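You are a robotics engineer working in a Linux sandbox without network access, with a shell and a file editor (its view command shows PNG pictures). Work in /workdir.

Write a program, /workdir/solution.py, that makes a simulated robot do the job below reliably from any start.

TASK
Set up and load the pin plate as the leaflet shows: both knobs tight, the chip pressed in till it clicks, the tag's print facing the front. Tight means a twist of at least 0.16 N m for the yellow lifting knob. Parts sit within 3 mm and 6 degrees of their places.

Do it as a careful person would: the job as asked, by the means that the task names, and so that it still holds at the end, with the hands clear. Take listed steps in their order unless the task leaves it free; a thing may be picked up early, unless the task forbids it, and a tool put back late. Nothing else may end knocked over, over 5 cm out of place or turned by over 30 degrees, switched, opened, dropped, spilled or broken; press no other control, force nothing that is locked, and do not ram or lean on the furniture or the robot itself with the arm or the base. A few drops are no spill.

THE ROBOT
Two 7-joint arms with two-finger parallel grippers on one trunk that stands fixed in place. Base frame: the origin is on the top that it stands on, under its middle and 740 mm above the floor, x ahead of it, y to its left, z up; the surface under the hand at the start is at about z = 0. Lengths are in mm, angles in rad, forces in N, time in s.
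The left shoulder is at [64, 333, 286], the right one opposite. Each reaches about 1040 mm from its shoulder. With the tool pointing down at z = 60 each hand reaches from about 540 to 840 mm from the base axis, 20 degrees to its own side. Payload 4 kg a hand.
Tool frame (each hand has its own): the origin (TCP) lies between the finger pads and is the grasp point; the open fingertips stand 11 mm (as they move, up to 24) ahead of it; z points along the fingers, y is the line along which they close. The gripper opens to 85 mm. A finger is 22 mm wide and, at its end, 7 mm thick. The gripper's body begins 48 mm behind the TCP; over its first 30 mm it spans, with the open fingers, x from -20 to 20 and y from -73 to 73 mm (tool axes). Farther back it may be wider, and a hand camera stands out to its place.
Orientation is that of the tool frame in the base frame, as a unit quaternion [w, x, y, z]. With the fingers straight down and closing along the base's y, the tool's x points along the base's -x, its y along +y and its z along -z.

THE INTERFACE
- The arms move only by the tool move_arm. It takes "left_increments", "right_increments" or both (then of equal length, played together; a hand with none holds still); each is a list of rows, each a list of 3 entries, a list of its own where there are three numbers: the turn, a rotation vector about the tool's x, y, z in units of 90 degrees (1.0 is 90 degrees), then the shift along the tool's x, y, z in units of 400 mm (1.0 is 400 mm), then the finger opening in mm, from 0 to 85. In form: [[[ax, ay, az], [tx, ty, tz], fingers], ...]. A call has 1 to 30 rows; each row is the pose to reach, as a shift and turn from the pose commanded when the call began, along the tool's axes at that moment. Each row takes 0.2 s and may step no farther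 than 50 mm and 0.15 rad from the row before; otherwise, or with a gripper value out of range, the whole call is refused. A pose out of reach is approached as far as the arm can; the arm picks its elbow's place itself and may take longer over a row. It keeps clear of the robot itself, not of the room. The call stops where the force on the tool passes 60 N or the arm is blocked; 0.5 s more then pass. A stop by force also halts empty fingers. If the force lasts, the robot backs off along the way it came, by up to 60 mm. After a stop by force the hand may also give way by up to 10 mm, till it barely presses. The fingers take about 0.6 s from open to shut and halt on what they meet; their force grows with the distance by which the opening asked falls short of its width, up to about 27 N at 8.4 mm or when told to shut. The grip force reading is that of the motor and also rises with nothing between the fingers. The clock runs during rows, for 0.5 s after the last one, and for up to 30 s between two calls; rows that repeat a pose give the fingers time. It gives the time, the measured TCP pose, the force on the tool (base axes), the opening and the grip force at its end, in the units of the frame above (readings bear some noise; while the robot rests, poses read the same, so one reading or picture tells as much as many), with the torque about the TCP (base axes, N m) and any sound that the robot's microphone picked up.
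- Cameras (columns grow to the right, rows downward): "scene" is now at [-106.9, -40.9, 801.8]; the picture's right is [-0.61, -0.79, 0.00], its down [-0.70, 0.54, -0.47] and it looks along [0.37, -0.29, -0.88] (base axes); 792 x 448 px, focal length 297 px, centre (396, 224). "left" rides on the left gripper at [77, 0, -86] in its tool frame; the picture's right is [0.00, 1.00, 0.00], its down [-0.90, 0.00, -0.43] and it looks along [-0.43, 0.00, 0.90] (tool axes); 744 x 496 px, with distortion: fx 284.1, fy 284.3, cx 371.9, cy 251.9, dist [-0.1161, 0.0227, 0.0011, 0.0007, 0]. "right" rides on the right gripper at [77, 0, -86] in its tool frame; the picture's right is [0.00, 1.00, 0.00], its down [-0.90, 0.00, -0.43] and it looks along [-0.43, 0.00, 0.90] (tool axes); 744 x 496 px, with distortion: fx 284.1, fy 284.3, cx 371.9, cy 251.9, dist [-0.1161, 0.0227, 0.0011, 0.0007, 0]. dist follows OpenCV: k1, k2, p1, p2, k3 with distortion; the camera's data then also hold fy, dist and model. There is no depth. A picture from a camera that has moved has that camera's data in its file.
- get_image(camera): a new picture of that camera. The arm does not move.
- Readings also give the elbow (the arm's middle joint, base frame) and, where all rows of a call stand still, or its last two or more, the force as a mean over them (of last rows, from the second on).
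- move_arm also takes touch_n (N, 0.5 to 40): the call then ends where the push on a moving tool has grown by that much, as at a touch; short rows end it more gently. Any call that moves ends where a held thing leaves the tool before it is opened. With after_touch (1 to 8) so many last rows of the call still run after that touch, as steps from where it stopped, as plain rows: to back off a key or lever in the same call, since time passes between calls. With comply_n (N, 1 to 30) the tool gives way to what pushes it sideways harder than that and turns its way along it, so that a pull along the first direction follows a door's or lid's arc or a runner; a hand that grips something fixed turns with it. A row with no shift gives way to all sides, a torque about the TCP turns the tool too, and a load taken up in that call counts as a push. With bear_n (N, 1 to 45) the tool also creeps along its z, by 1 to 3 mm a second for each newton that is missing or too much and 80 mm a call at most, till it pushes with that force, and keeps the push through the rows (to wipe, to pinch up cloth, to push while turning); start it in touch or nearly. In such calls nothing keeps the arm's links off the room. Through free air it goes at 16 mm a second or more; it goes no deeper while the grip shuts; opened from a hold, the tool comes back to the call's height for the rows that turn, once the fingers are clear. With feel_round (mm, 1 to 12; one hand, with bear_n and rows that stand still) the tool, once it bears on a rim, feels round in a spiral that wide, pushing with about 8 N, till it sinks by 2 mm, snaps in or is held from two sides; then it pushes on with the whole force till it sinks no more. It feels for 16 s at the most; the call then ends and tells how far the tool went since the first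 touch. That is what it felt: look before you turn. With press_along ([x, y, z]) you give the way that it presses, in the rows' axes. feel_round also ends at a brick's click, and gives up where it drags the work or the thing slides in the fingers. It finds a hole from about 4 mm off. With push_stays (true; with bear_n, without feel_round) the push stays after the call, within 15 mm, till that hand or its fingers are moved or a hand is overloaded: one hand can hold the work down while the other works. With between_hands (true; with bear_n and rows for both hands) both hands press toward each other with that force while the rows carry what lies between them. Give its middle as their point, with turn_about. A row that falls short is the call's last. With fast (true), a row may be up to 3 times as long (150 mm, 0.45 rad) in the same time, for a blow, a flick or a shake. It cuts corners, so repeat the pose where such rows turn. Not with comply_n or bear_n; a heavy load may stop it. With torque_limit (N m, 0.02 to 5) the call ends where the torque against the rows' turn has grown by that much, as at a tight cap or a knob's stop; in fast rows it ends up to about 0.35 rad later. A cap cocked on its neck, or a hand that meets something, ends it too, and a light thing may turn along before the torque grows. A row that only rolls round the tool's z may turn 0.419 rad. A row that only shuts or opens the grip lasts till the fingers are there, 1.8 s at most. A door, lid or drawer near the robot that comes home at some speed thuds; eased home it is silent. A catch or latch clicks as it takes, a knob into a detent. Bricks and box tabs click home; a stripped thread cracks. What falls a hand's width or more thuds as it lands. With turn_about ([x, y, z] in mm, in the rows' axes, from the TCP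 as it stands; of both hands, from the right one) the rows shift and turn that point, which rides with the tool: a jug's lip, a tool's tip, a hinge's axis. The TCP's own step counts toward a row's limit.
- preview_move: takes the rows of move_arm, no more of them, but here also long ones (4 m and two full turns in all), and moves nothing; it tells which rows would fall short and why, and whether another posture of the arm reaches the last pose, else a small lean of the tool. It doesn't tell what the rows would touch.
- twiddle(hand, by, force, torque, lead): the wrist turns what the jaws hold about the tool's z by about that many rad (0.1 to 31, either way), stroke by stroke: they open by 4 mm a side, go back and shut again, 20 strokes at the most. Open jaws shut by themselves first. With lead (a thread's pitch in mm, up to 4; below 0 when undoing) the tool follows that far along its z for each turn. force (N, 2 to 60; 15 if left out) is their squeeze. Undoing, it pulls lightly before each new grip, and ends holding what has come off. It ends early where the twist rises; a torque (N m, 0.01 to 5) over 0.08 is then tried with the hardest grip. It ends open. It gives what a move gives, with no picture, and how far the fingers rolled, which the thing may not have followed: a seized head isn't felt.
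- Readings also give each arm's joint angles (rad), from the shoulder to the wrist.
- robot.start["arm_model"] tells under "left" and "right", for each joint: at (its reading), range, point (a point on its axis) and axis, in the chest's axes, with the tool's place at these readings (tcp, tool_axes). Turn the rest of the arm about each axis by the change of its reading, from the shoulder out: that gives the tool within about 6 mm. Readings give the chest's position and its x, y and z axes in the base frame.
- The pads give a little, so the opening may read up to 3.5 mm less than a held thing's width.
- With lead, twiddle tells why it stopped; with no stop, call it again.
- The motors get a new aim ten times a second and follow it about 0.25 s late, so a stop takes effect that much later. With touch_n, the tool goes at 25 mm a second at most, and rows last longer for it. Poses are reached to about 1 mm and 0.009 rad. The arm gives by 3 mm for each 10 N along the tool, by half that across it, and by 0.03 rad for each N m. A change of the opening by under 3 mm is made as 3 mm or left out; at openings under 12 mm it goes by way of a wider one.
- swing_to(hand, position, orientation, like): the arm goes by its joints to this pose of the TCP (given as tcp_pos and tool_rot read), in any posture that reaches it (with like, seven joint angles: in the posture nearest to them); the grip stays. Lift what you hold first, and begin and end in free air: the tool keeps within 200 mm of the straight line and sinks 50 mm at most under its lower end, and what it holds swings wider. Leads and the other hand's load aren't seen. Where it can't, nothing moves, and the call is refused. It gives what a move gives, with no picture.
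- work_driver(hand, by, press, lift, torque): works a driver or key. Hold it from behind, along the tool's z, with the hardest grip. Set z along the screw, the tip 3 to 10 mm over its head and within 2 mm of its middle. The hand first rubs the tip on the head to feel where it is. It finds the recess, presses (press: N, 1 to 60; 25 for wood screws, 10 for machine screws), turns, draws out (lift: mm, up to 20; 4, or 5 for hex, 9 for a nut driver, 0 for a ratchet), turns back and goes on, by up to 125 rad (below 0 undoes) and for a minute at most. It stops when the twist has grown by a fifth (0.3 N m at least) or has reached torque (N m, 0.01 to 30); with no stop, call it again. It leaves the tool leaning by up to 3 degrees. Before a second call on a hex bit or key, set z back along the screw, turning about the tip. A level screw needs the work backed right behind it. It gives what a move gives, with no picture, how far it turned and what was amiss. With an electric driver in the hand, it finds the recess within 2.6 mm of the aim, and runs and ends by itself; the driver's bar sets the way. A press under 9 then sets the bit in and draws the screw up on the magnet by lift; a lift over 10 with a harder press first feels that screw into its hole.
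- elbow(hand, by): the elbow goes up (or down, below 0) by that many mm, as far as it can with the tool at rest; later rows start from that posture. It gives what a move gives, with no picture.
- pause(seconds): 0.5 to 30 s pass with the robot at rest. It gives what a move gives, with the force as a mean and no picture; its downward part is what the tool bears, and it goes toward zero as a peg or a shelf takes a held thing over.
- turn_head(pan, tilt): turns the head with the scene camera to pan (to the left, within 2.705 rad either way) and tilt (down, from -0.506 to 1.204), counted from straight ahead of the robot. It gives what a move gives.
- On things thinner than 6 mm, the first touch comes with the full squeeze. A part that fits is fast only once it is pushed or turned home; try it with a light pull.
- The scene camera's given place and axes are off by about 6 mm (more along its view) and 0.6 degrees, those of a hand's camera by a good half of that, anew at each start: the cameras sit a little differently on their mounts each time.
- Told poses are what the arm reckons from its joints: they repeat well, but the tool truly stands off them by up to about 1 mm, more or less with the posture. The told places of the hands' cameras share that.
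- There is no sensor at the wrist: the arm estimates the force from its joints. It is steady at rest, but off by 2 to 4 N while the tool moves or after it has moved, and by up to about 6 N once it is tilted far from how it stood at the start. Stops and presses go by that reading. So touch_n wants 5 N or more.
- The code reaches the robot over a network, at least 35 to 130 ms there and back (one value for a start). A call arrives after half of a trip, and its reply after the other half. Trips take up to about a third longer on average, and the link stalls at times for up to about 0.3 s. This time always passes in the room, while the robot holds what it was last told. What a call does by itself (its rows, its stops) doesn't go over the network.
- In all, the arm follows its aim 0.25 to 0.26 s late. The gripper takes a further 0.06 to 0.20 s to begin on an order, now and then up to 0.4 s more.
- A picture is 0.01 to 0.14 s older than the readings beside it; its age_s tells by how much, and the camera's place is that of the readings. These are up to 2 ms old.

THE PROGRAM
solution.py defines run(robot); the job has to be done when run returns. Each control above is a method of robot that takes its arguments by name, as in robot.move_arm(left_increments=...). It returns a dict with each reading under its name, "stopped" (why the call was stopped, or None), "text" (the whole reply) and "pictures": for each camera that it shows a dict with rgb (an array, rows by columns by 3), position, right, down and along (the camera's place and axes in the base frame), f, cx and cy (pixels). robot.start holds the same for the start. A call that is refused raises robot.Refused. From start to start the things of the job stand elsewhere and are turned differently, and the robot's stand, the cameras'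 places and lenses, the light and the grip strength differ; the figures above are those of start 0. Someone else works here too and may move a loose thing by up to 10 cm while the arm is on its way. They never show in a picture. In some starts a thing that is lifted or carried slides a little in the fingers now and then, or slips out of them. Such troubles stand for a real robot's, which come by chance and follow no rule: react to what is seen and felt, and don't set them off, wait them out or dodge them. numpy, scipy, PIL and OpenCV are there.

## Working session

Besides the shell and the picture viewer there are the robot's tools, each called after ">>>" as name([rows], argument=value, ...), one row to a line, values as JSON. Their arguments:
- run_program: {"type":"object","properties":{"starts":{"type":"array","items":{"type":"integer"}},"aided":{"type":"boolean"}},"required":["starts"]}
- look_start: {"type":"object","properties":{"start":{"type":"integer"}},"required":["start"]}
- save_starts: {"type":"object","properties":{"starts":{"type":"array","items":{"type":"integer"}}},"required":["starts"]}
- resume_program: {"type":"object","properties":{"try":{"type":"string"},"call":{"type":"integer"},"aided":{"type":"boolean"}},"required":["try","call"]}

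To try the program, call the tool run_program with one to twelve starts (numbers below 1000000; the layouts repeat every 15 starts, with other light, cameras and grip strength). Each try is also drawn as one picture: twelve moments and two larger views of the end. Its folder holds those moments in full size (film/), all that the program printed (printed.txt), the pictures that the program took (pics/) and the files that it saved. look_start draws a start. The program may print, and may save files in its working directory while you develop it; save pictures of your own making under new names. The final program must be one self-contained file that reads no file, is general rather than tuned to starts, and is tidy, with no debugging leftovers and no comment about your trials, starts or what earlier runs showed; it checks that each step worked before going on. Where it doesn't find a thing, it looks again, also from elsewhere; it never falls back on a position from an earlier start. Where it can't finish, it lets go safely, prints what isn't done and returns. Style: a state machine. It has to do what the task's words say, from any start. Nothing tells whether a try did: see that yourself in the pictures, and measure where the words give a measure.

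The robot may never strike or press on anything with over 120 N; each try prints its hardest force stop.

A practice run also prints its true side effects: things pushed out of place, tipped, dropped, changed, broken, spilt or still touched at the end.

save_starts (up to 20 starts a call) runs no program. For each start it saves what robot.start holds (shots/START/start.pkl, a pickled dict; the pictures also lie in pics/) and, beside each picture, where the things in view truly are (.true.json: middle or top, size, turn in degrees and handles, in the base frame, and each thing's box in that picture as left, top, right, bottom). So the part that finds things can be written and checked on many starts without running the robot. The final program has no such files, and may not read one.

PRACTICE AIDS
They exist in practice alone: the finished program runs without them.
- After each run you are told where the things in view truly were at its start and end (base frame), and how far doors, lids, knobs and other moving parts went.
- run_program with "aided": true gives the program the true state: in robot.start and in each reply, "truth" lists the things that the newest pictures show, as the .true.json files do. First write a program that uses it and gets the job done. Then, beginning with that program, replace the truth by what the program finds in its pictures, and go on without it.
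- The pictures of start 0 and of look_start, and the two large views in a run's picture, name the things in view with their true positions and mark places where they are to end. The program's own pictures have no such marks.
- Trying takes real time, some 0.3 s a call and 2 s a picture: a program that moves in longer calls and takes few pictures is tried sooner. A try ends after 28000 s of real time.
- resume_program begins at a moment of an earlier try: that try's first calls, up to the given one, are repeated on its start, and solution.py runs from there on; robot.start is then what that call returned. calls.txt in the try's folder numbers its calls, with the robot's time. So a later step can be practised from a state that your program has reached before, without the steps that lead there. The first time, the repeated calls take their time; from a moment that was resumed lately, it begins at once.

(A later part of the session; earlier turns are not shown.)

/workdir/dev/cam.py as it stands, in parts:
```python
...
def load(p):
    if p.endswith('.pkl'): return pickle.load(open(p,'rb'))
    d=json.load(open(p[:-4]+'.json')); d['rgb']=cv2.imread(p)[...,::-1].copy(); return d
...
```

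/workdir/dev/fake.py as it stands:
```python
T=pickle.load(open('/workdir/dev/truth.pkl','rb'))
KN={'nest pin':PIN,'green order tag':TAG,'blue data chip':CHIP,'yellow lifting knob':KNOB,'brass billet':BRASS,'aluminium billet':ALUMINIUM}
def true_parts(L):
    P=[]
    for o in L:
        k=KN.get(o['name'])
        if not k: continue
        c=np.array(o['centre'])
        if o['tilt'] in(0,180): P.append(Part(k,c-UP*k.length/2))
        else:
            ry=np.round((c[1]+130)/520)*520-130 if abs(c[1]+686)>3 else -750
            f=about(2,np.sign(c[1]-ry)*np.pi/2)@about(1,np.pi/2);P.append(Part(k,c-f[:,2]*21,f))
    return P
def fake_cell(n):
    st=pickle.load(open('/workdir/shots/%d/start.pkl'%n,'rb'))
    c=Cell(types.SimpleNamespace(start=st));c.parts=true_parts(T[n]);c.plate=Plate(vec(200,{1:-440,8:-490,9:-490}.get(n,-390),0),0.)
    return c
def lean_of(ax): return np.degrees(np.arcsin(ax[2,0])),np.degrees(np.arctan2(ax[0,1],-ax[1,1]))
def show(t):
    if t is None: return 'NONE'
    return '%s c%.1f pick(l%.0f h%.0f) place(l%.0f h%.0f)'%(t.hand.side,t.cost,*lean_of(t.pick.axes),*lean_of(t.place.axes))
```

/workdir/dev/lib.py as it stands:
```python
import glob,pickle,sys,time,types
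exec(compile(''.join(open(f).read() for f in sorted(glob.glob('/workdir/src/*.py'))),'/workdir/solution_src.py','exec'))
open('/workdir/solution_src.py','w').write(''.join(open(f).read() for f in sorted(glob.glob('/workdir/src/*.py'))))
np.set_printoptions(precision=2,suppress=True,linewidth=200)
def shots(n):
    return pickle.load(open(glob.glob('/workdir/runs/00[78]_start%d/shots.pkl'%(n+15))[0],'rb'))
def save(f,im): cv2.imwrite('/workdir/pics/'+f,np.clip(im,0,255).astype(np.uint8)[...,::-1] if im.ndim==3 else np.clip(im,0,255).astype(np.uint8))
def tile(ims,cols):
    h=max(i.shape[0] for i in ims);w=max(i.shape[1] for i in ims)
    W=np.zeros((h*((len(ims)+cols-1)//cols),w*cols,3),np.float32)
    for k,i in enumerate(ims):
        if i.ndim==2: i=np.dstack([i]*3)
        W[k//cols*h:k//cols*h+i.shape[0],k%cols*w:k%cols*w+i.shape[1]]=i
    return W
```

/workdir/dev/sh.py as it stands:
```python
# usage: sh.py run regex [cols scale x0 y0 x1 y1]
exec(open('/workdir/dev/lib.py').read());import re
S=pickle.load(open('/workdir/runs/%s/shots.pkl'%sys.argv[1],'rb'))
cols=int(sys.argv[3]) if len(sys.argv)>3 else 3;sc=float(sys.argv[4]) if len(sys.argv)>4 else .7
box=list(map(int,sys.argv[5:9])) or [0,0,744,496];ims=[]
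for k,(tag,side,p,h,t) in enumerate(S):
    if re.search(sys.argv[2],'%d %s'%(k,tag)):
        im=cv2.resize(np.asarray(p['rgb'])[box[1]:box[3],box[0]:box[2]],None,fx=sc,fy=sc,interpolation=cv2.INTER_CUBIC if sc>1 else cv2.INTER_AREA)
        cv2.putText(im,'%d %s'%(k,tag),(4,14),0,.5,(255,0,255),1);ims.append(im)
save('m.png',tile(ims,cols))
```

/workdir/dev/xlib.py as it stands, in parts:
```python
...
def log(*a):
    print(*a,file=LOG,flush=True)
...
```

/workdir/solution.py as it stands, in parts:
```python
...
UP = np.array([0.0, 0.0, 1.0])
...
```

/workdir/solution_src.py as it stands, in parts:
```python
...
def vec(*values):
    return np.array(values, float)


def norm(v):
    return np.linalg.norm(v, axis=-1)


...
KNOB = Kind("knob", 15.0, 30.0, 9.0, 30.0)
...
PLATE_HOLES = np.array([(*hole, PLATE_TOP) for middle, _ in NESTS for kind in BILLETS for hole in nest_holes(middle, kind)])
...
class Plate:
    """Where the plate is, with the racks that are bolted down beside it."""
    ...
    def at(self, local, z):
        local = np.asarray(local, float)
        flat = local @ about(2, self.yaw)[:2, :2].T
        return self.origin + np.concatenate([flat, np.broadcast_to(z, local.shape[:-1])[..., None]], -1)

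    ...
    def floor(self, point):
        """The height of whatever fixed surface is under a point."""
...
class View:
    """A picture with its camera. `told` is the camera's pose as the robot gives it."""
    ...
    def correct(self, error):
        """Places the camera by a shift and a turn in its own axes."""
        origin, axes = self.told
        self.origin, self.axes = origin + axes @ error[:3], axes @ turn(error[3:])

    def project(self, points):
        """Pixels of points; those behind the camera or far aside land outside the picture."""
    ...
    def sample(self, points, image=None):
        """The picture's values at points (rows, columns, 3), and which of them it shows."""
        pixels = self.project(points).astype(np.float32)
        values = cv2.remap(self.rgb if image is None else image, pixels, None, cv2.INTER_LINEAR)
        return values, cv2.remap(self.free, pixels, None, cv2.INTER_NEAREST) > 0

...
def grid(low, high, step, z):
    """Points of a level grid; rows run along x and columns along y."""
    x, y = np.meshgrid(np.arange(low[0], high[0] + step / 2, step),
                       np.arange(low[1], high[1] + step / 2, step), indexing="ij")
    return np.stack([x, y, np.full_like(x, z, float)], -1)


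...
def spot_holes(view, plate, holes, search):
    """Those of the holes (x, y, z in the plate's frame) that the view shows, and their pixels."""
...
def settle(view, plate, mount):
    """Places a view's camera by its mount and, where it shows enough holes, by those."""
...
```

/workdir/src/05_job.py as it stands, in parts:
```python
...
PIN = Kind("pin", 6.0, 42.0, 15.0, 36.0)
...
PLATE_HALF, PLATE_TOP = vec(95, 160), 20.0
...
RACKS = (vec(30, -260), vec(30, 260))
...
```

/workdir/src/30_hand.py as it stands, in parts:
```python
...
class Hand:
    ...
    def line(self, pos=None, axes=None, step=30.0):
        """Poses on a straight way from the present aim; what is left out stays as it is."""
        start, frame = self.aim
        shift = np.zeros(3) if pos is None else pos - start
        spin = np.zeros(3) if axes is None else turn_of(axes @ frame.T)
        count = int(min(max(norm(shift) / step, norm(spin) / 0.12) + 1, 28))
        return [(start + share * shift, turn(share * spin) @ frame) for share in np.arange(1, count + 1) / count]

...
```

```bash
cd /workdir; python3 dev/sh.py 015_start15 'end|above' 2 1; cp pics/m.png pics/m2.png; python3 - <<'E'
import pickle,types
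for r in ['009_start0','010_start0','011_start15','011_start4','011_start6']:
    S=pickle.load(open('/workdir/runs/%s/shots.pkl'%r,'rb'));print(r,[(k,s[0]) for k,s in enumerate(S) if 'near' in s[0] or 'prepick' in s[0]])
E
python3 dev/sh.py 011_start6 'near|lifted' 4 1.3 220 130 520 430
```

```text
009_start0 [(7, 'prepick pin'), (8, 'near pin'), (15, 'prepick pin'), (16, 'near pin'), (23, 'prepick pin'), (24, 'near pin'), (31, 'prepick pin'), (32, 'near pin'), (39, 'prepick pin'), (40, 'near pin'), (47, 'prepick pin'), (48, 'near pin')]
010_start0 [(7, 'prepick chip'), (8, 'near chip'), (17, 'prepick knob'), (18, 'near knob'), (26, 'prepick knob'), (27, 'near knob')]
011_start15 [(7, 'prepick chip'), (8, 'near chip'), (17, 'prepick knob'), (18, 'near knob'), (27, 'prepick tag'), (28, 'near tag'), (36, 'prepick knob'), (37, 'near knob')]
011_start4 [(7, 'prepick chip'), (8, 'near chip'), (17, 'prepick knob'), (18, 'near knob'), (28, 'prepick tag'), (29, 'near tag')]
011_start6 [(7, 'prepick chip'), (8, 'near chip'), (17, 'prepick knob'), (18, 'near knob'), (28, 'prepick tag'), (29, 'near tag')]
```

View /workdir/pics/m.png

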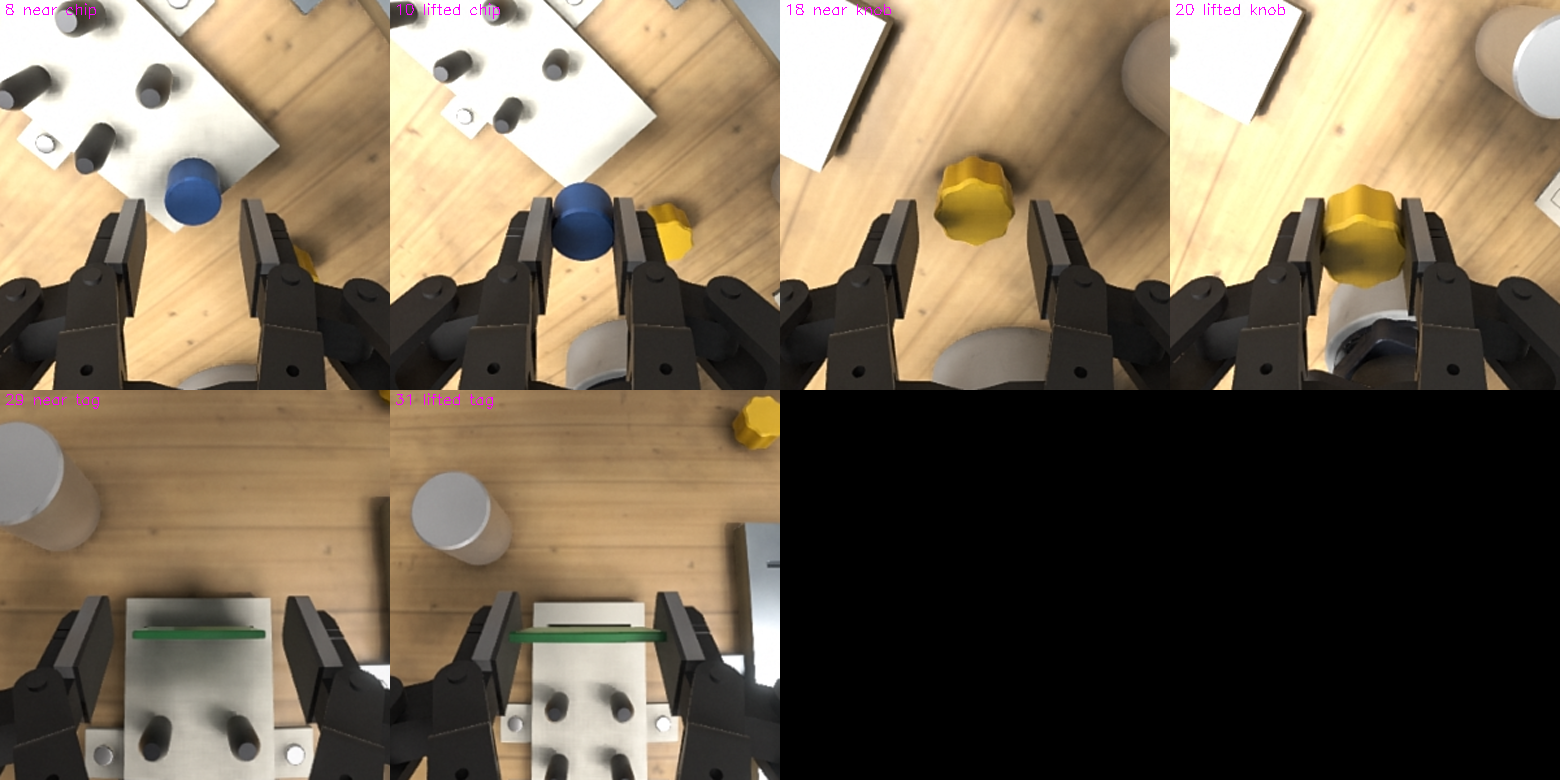

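View /workdir/pics/m2.png

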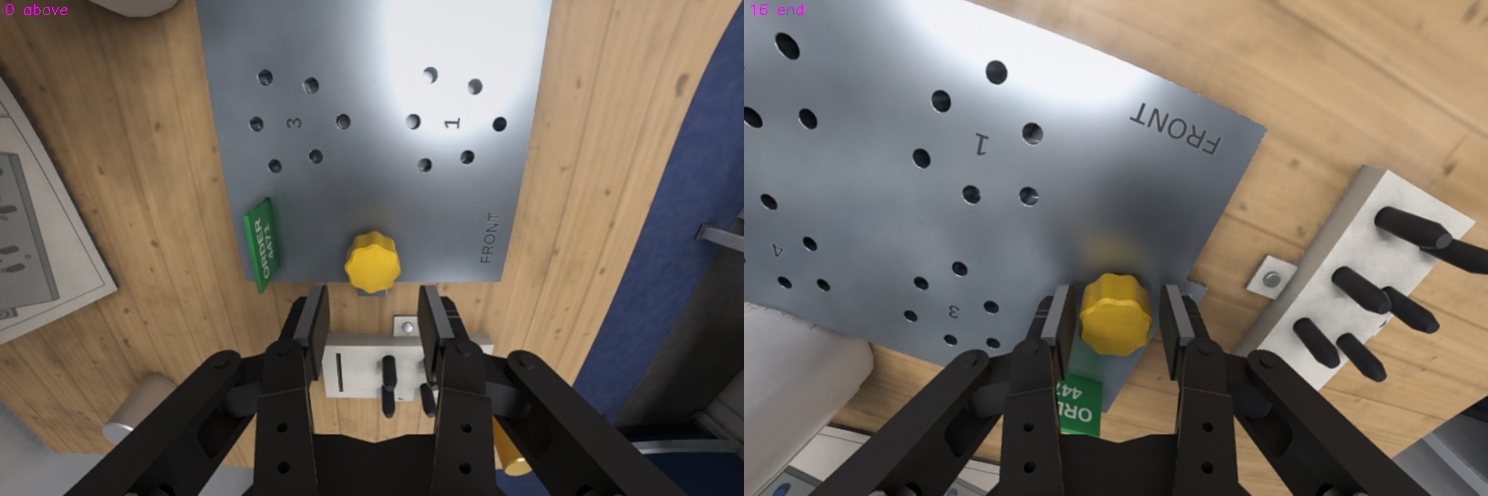

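```bash
cd /workdir; cat > dev/slib.py <<'E'
exec(open('/workdir/dev/lib.py').read());exec(open('/workdir/dev/fake.py').read())
CAL=pickle.load(open('/workdir/dev/cal.pkl','rb'))
def survey_views(n):
    o,y,m=CAL[n];pl=Plate(o,y);V=[]
    for c,p,h,t,j in shots(n):
        if h is None: continue
        v=View(p,c,h);v.correct(m[c]);v.holes=spot_holes(v,pl,PLATE_HOLES,3.);settle(v,pl,m[c]);v.joints=j;V.append(v)
    return pl,V
def true_plate(n): return vec(200,{1:-440,8:-490,9:-490}.get(n,-390),0)
def in_plate(pl,n,p): return pl.at((p-true_plate(n))[:2],p[2])
def crop(v,p,r,size):
    u=v.project(p);d=norm(p-v.origin);s=r*v.focal[0]/d
    M=np.float32([[2*s/size,0,u[0]-s],[0,2*s/size,u[1]-s]])
    return cv2.warpAffine(v.rgb,M,(size,size),flags=cv2.INTER_CUBIC|cv2.WARP_INVERSE_MAP)
E
cat > dev/v3.py <<'E'
exec(open('/workdir/dev/slib.py').read())
ims=[]
for n in range(15):
    pl,V=survey_views(n)
    p=pl.at((-30,-260),30)
    for k in (0,1,2,5): ims.append(crop(V[k],p,50,130))
    kn=[q for q in true_parts(T[n]) if q.kind is KNOB][0]
    for k in (2,4): ims.append(crop(V[k],in_plate(pl,n,kn.middle),35,130))
save('m.png',tile(ims,12))
E
python3 dev/v3.py
```

```text
(no output)
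```

View /workdir/pics/m.png

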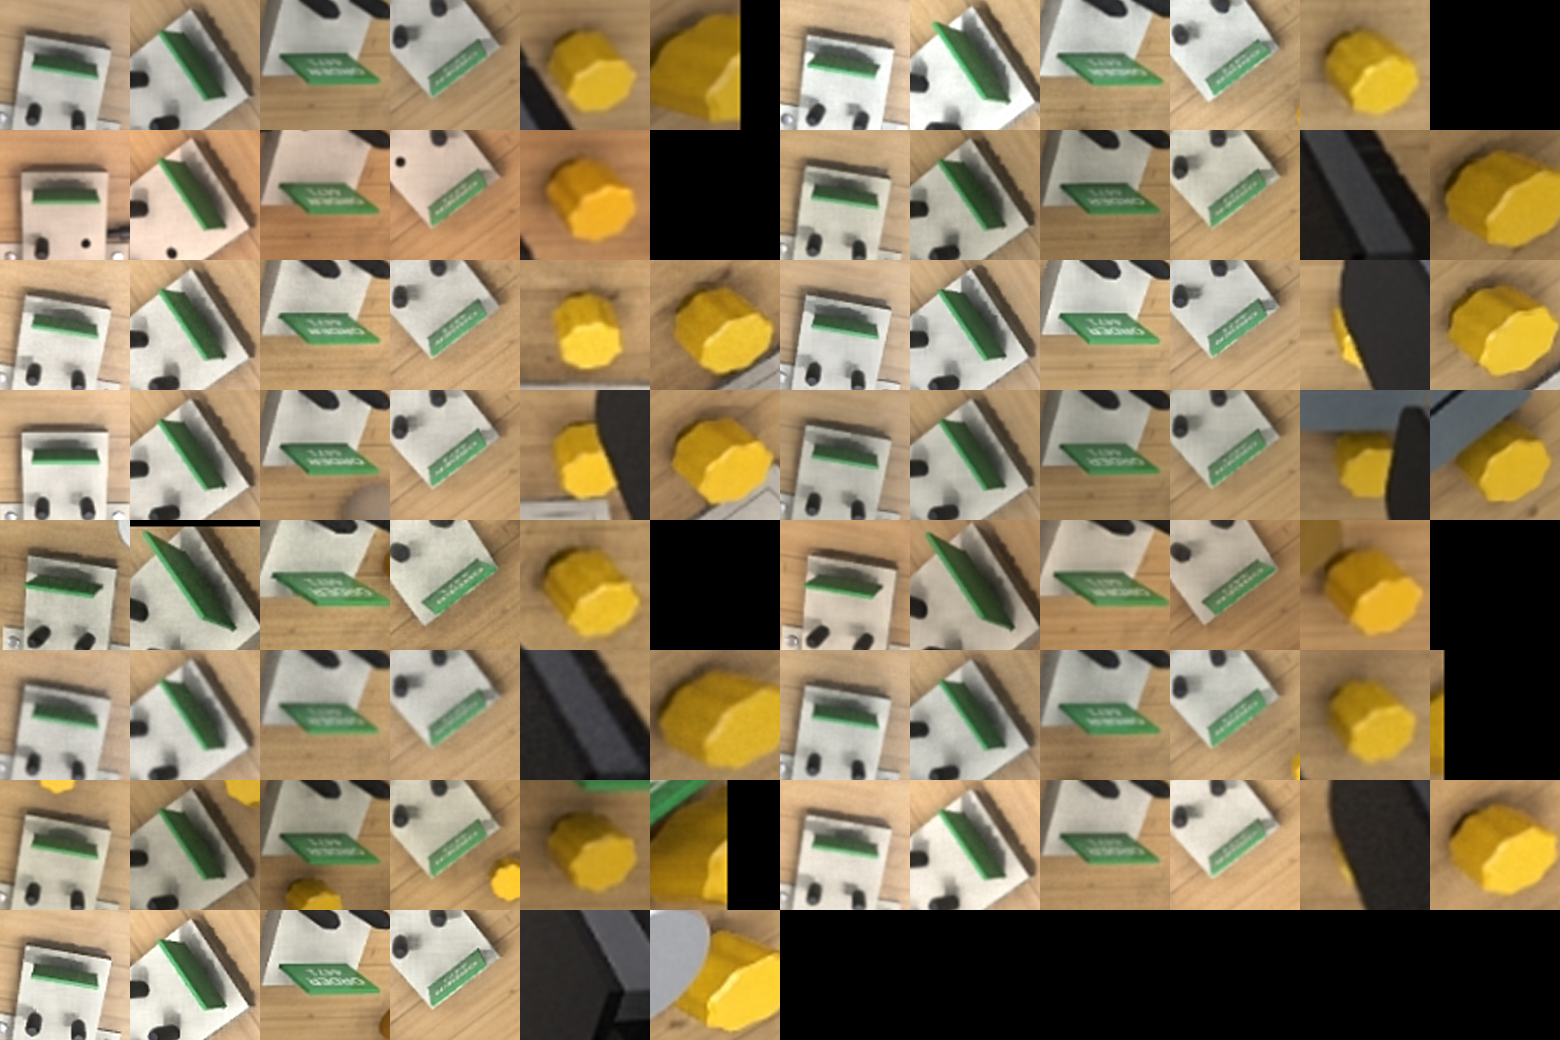

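```bash
cd /workdir; cat > dev/v4.py <<'E'
exec(open('/workdir/dev/slib.py').read())
import matplotlib;matplotlib.use('Agg');import matplotlib.pyplot as plt
D={}
for n in range(15):
    pl,V=survey_views(n)
    G=grid((40,-880),(410,150),10,0)
    for v in V:
        val,ok=v.sample(G);ok&=pl.floor(G)<5
        px=val[ok];w=px[(px[:,0]>1.15*px[:,2])&(px[:,0]>70)];wood=np.median(w,0)
        if n<4: print(n,v.side,wood,len(w),len(px))
        def add(k,pts):
            val,ok=v.sample(pts[None]);D.setdefault(k,[]).append(val[ok]/wood*vec(200,150,100))
        add('wood',G[ok][::40]);add('plate',pl.at(np.random.uniform(-1,1,(12,2))*PLATE_HALF,20));add('rack',pl.at(np.array([RACKS[0]+(38,0),RACKS[1]+(2,0),RACKS[0]+(2,0),RACKS[1]+(38,0)]),16))
        for p in true_parts(T[n]):
            if p.kind is PIN and np.random.rand()>.2: continue
            m=in_plate(pl,n,p.middle)
            if (v.origin[2]-m[2])<.6*norm(v.origin-m): continue
            add(p.kind.name+' mid',np.array([m]));add(p.kind.name+' top',np.array([m+UP*p.kind.length/2*p.upright]))
fig,ax=plt.subplots(2,2,figsize=(18,14))
for i,(k,c) in enumerate(sorted(D.items())):
    c=np.concatenate(c)+5;r=np.log(c[:,0]/c[:,1]);b=np.log(c[:,2]/c[:,1]);l=np.log(c[:,1])
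    for row in (0,1):
        if ('top' in k and row==0) or ('mid' in k and row==1): continue
        ax[row,0].plot(r,b,'.',label=k,ms=4);ax[row,1].plot(l,b,'.',label=k,ms=4)
for a in ax.ravel(): a.legend();a.grid()
plt.tight_layout();plt.savefig('/workdir/pics/m.png',dpi=85)
E
python3 dev/v4.py | head -40
```

```text
Traceback (most recent call last):
  File "/workdir/dev/v4.py", line 2, in <module>
    import matplotlib;matplotlib.use('Agg');import matplotlib.pyplot as plt
    ^^^^^^^^^^^^^^^^^
ModuleNotFoundError: No module named 'matplotlib'
```

View /workdir/pics/m.png

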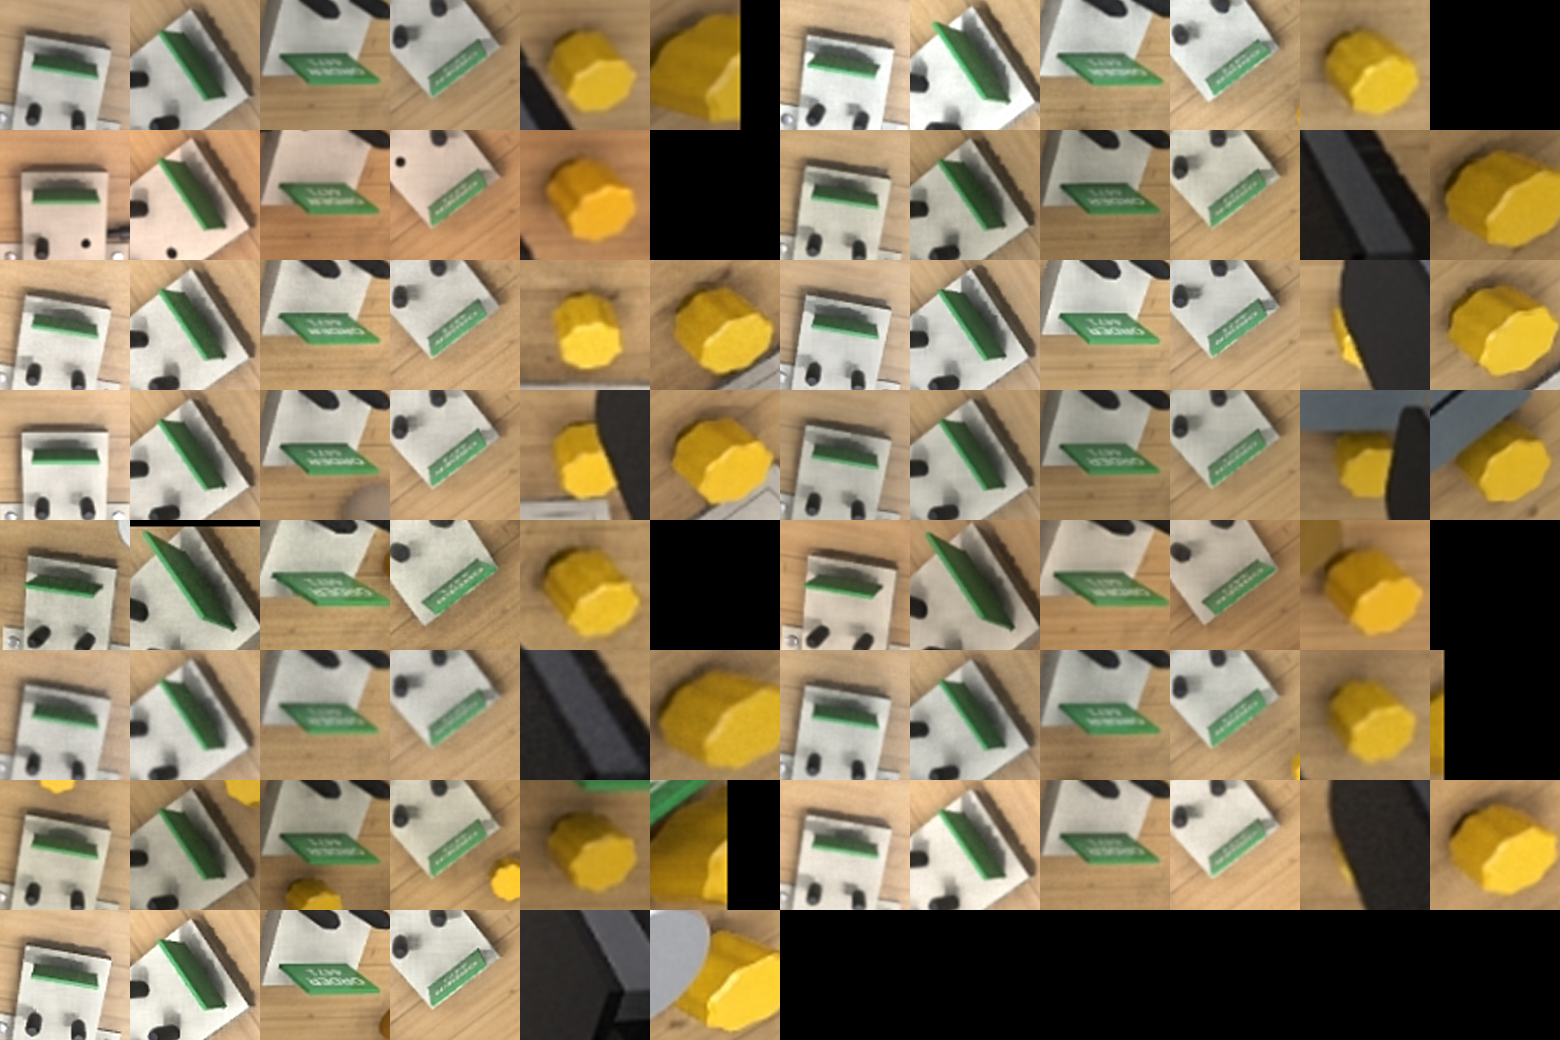

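```bash
cd /workdir; python3 - <<'E'
s=open('dev/v4.py').read().replace("import matplotlib;matplotlib.use('Agg');import matplotlib.pyplot as plt\n","")
s=s[:s.index('fig,ax')]+'''
COL={'wood':(200,140,60),'plate':(0,200,200),'rack':(255,0,255),'pin':(0,0,0),'tag':(0,170,0),'chip':(0,0,255),'knob':(230,220,0),'brass':(255,0,0),'aluminium':(130,130,130)}
P=[np.full((600,780,3),255,np.uint8) for k in range(4)]
X=[lambda r:(r+1.2)*340,lambda l:(l-2.5)*230];Y=lambda b:(0.9-b)*150
for k in range(4):
    for b in np.arange(-3,1,.5): cv2.line(P[k],(0,int(Y(b))),(780,int(Y(b))),(220,220,220));cv2.putText(P[k],'%.1f'%b,(2,int(Y(b))),0,.45,(0,0,0))
    for x in (np.arange(-1,1.1,.25),np.arange(2.5,6,.5))[k%2]: cv2.line(P[k],(int(X[k%2](x)),0),(int(X[k%2](x)),600),(220,220,220));cv2.putText(P[k],'%.2f'%x,(int(X[k%2](x)),595),0,.45,(0,0,0))
for k,c in D.items():
    c=np.concatenate(c)+5;r=np.log(c[:,0]/c[:,1]);b=np.log(c[:,2]/c[:,1]);l=np.log(c[:,1])
    for row in (0,1):
        if ('top' in k and row==0) or ('mid' in k and row==1): continue
        for j,x in enumerate((r,l)):
            for u,w in list(zip(X[j](x),Y(b)))[:500]: cv2.circle(P[row*2+j],(int(u),int(w)),2,COL[k.split()[0]],-1)
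save('m.png',tile(P,2))
'''
open('dev/v4.py','w').write(s)
E
python3 dev/v4.py | head -40
```

```text
0 right [188.55 157.47 120.34] 1868 2361
0 right [192.35 161.19 123.86] 1683 2143
0 right [187.25 154.66 114.09] 2561 2799
0 right [187.09 154.65 113.7 ] 2044 2271
0 right [176.64 145.71 107.44] 1356 1560
0 right [182.55 151.27 113.24] 1967 2129
0 left [187.16 157.88 123.32] 2064 2462
0 left [180.42 150.52 113.96] 1408 1624
0 left [180.18 150.41 113.  ] 1472 1616
1 right [223.99 191.75 151.2 ] 2034 2449
1 right [243.32 208.87 164.48] 1648 2149
1 right [222.12 189.08 145.07] 2515 2772
1 right [252.56 217.84 165.09] 1994 2263
1 right [229.76 195.39 149.58] 1304 1551
1 right [227.64 195.09 153.79] 1845 2050
1 left [201.31 168.69 129.23] 2152 2544
1 left [194.06 160.86 121.16] 1500 1684
1 left [195.62 163.07 125.17] 1578 1704
2 right [211.03 160.22 114.6 ] 2058 2235
2 right [229.72 175.17 125.95] 1874 2002
2 right [213.1  160.09 110.78] 2524 2691
2 right [207.06 155.7  107.34] 2009 2164
2 right [214.76 161.77 112.11] 1280 1436
2 right [210.04 158.65 112.79] 2010 2131
2 left [213.78 172.07 124.85] 2014 2316
2 left [199.31 159.99 115.88] 1453 1646
2 left [185.58 148.1  105.24] 1504 1592
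3 right [192.29 160.02 116.34] 2021 2441
3 right [185.84 154.95 112.59] 1807 2179
3 right [178.15 146.14 101.83] 2544 2798
3 right [196.84 161.83 113.54] 2045 2264
3 right [194.98 159.2  110.7 ] 1351 1545
3 right [205.44 170.28 123.07] 1939 2112
3 left [175.64 150.76 114.64] 2078 2501
3 left [181.44 155.48 116.22] 1457 1642
3 left [168.   142.5  104.25] 1490 1629
```

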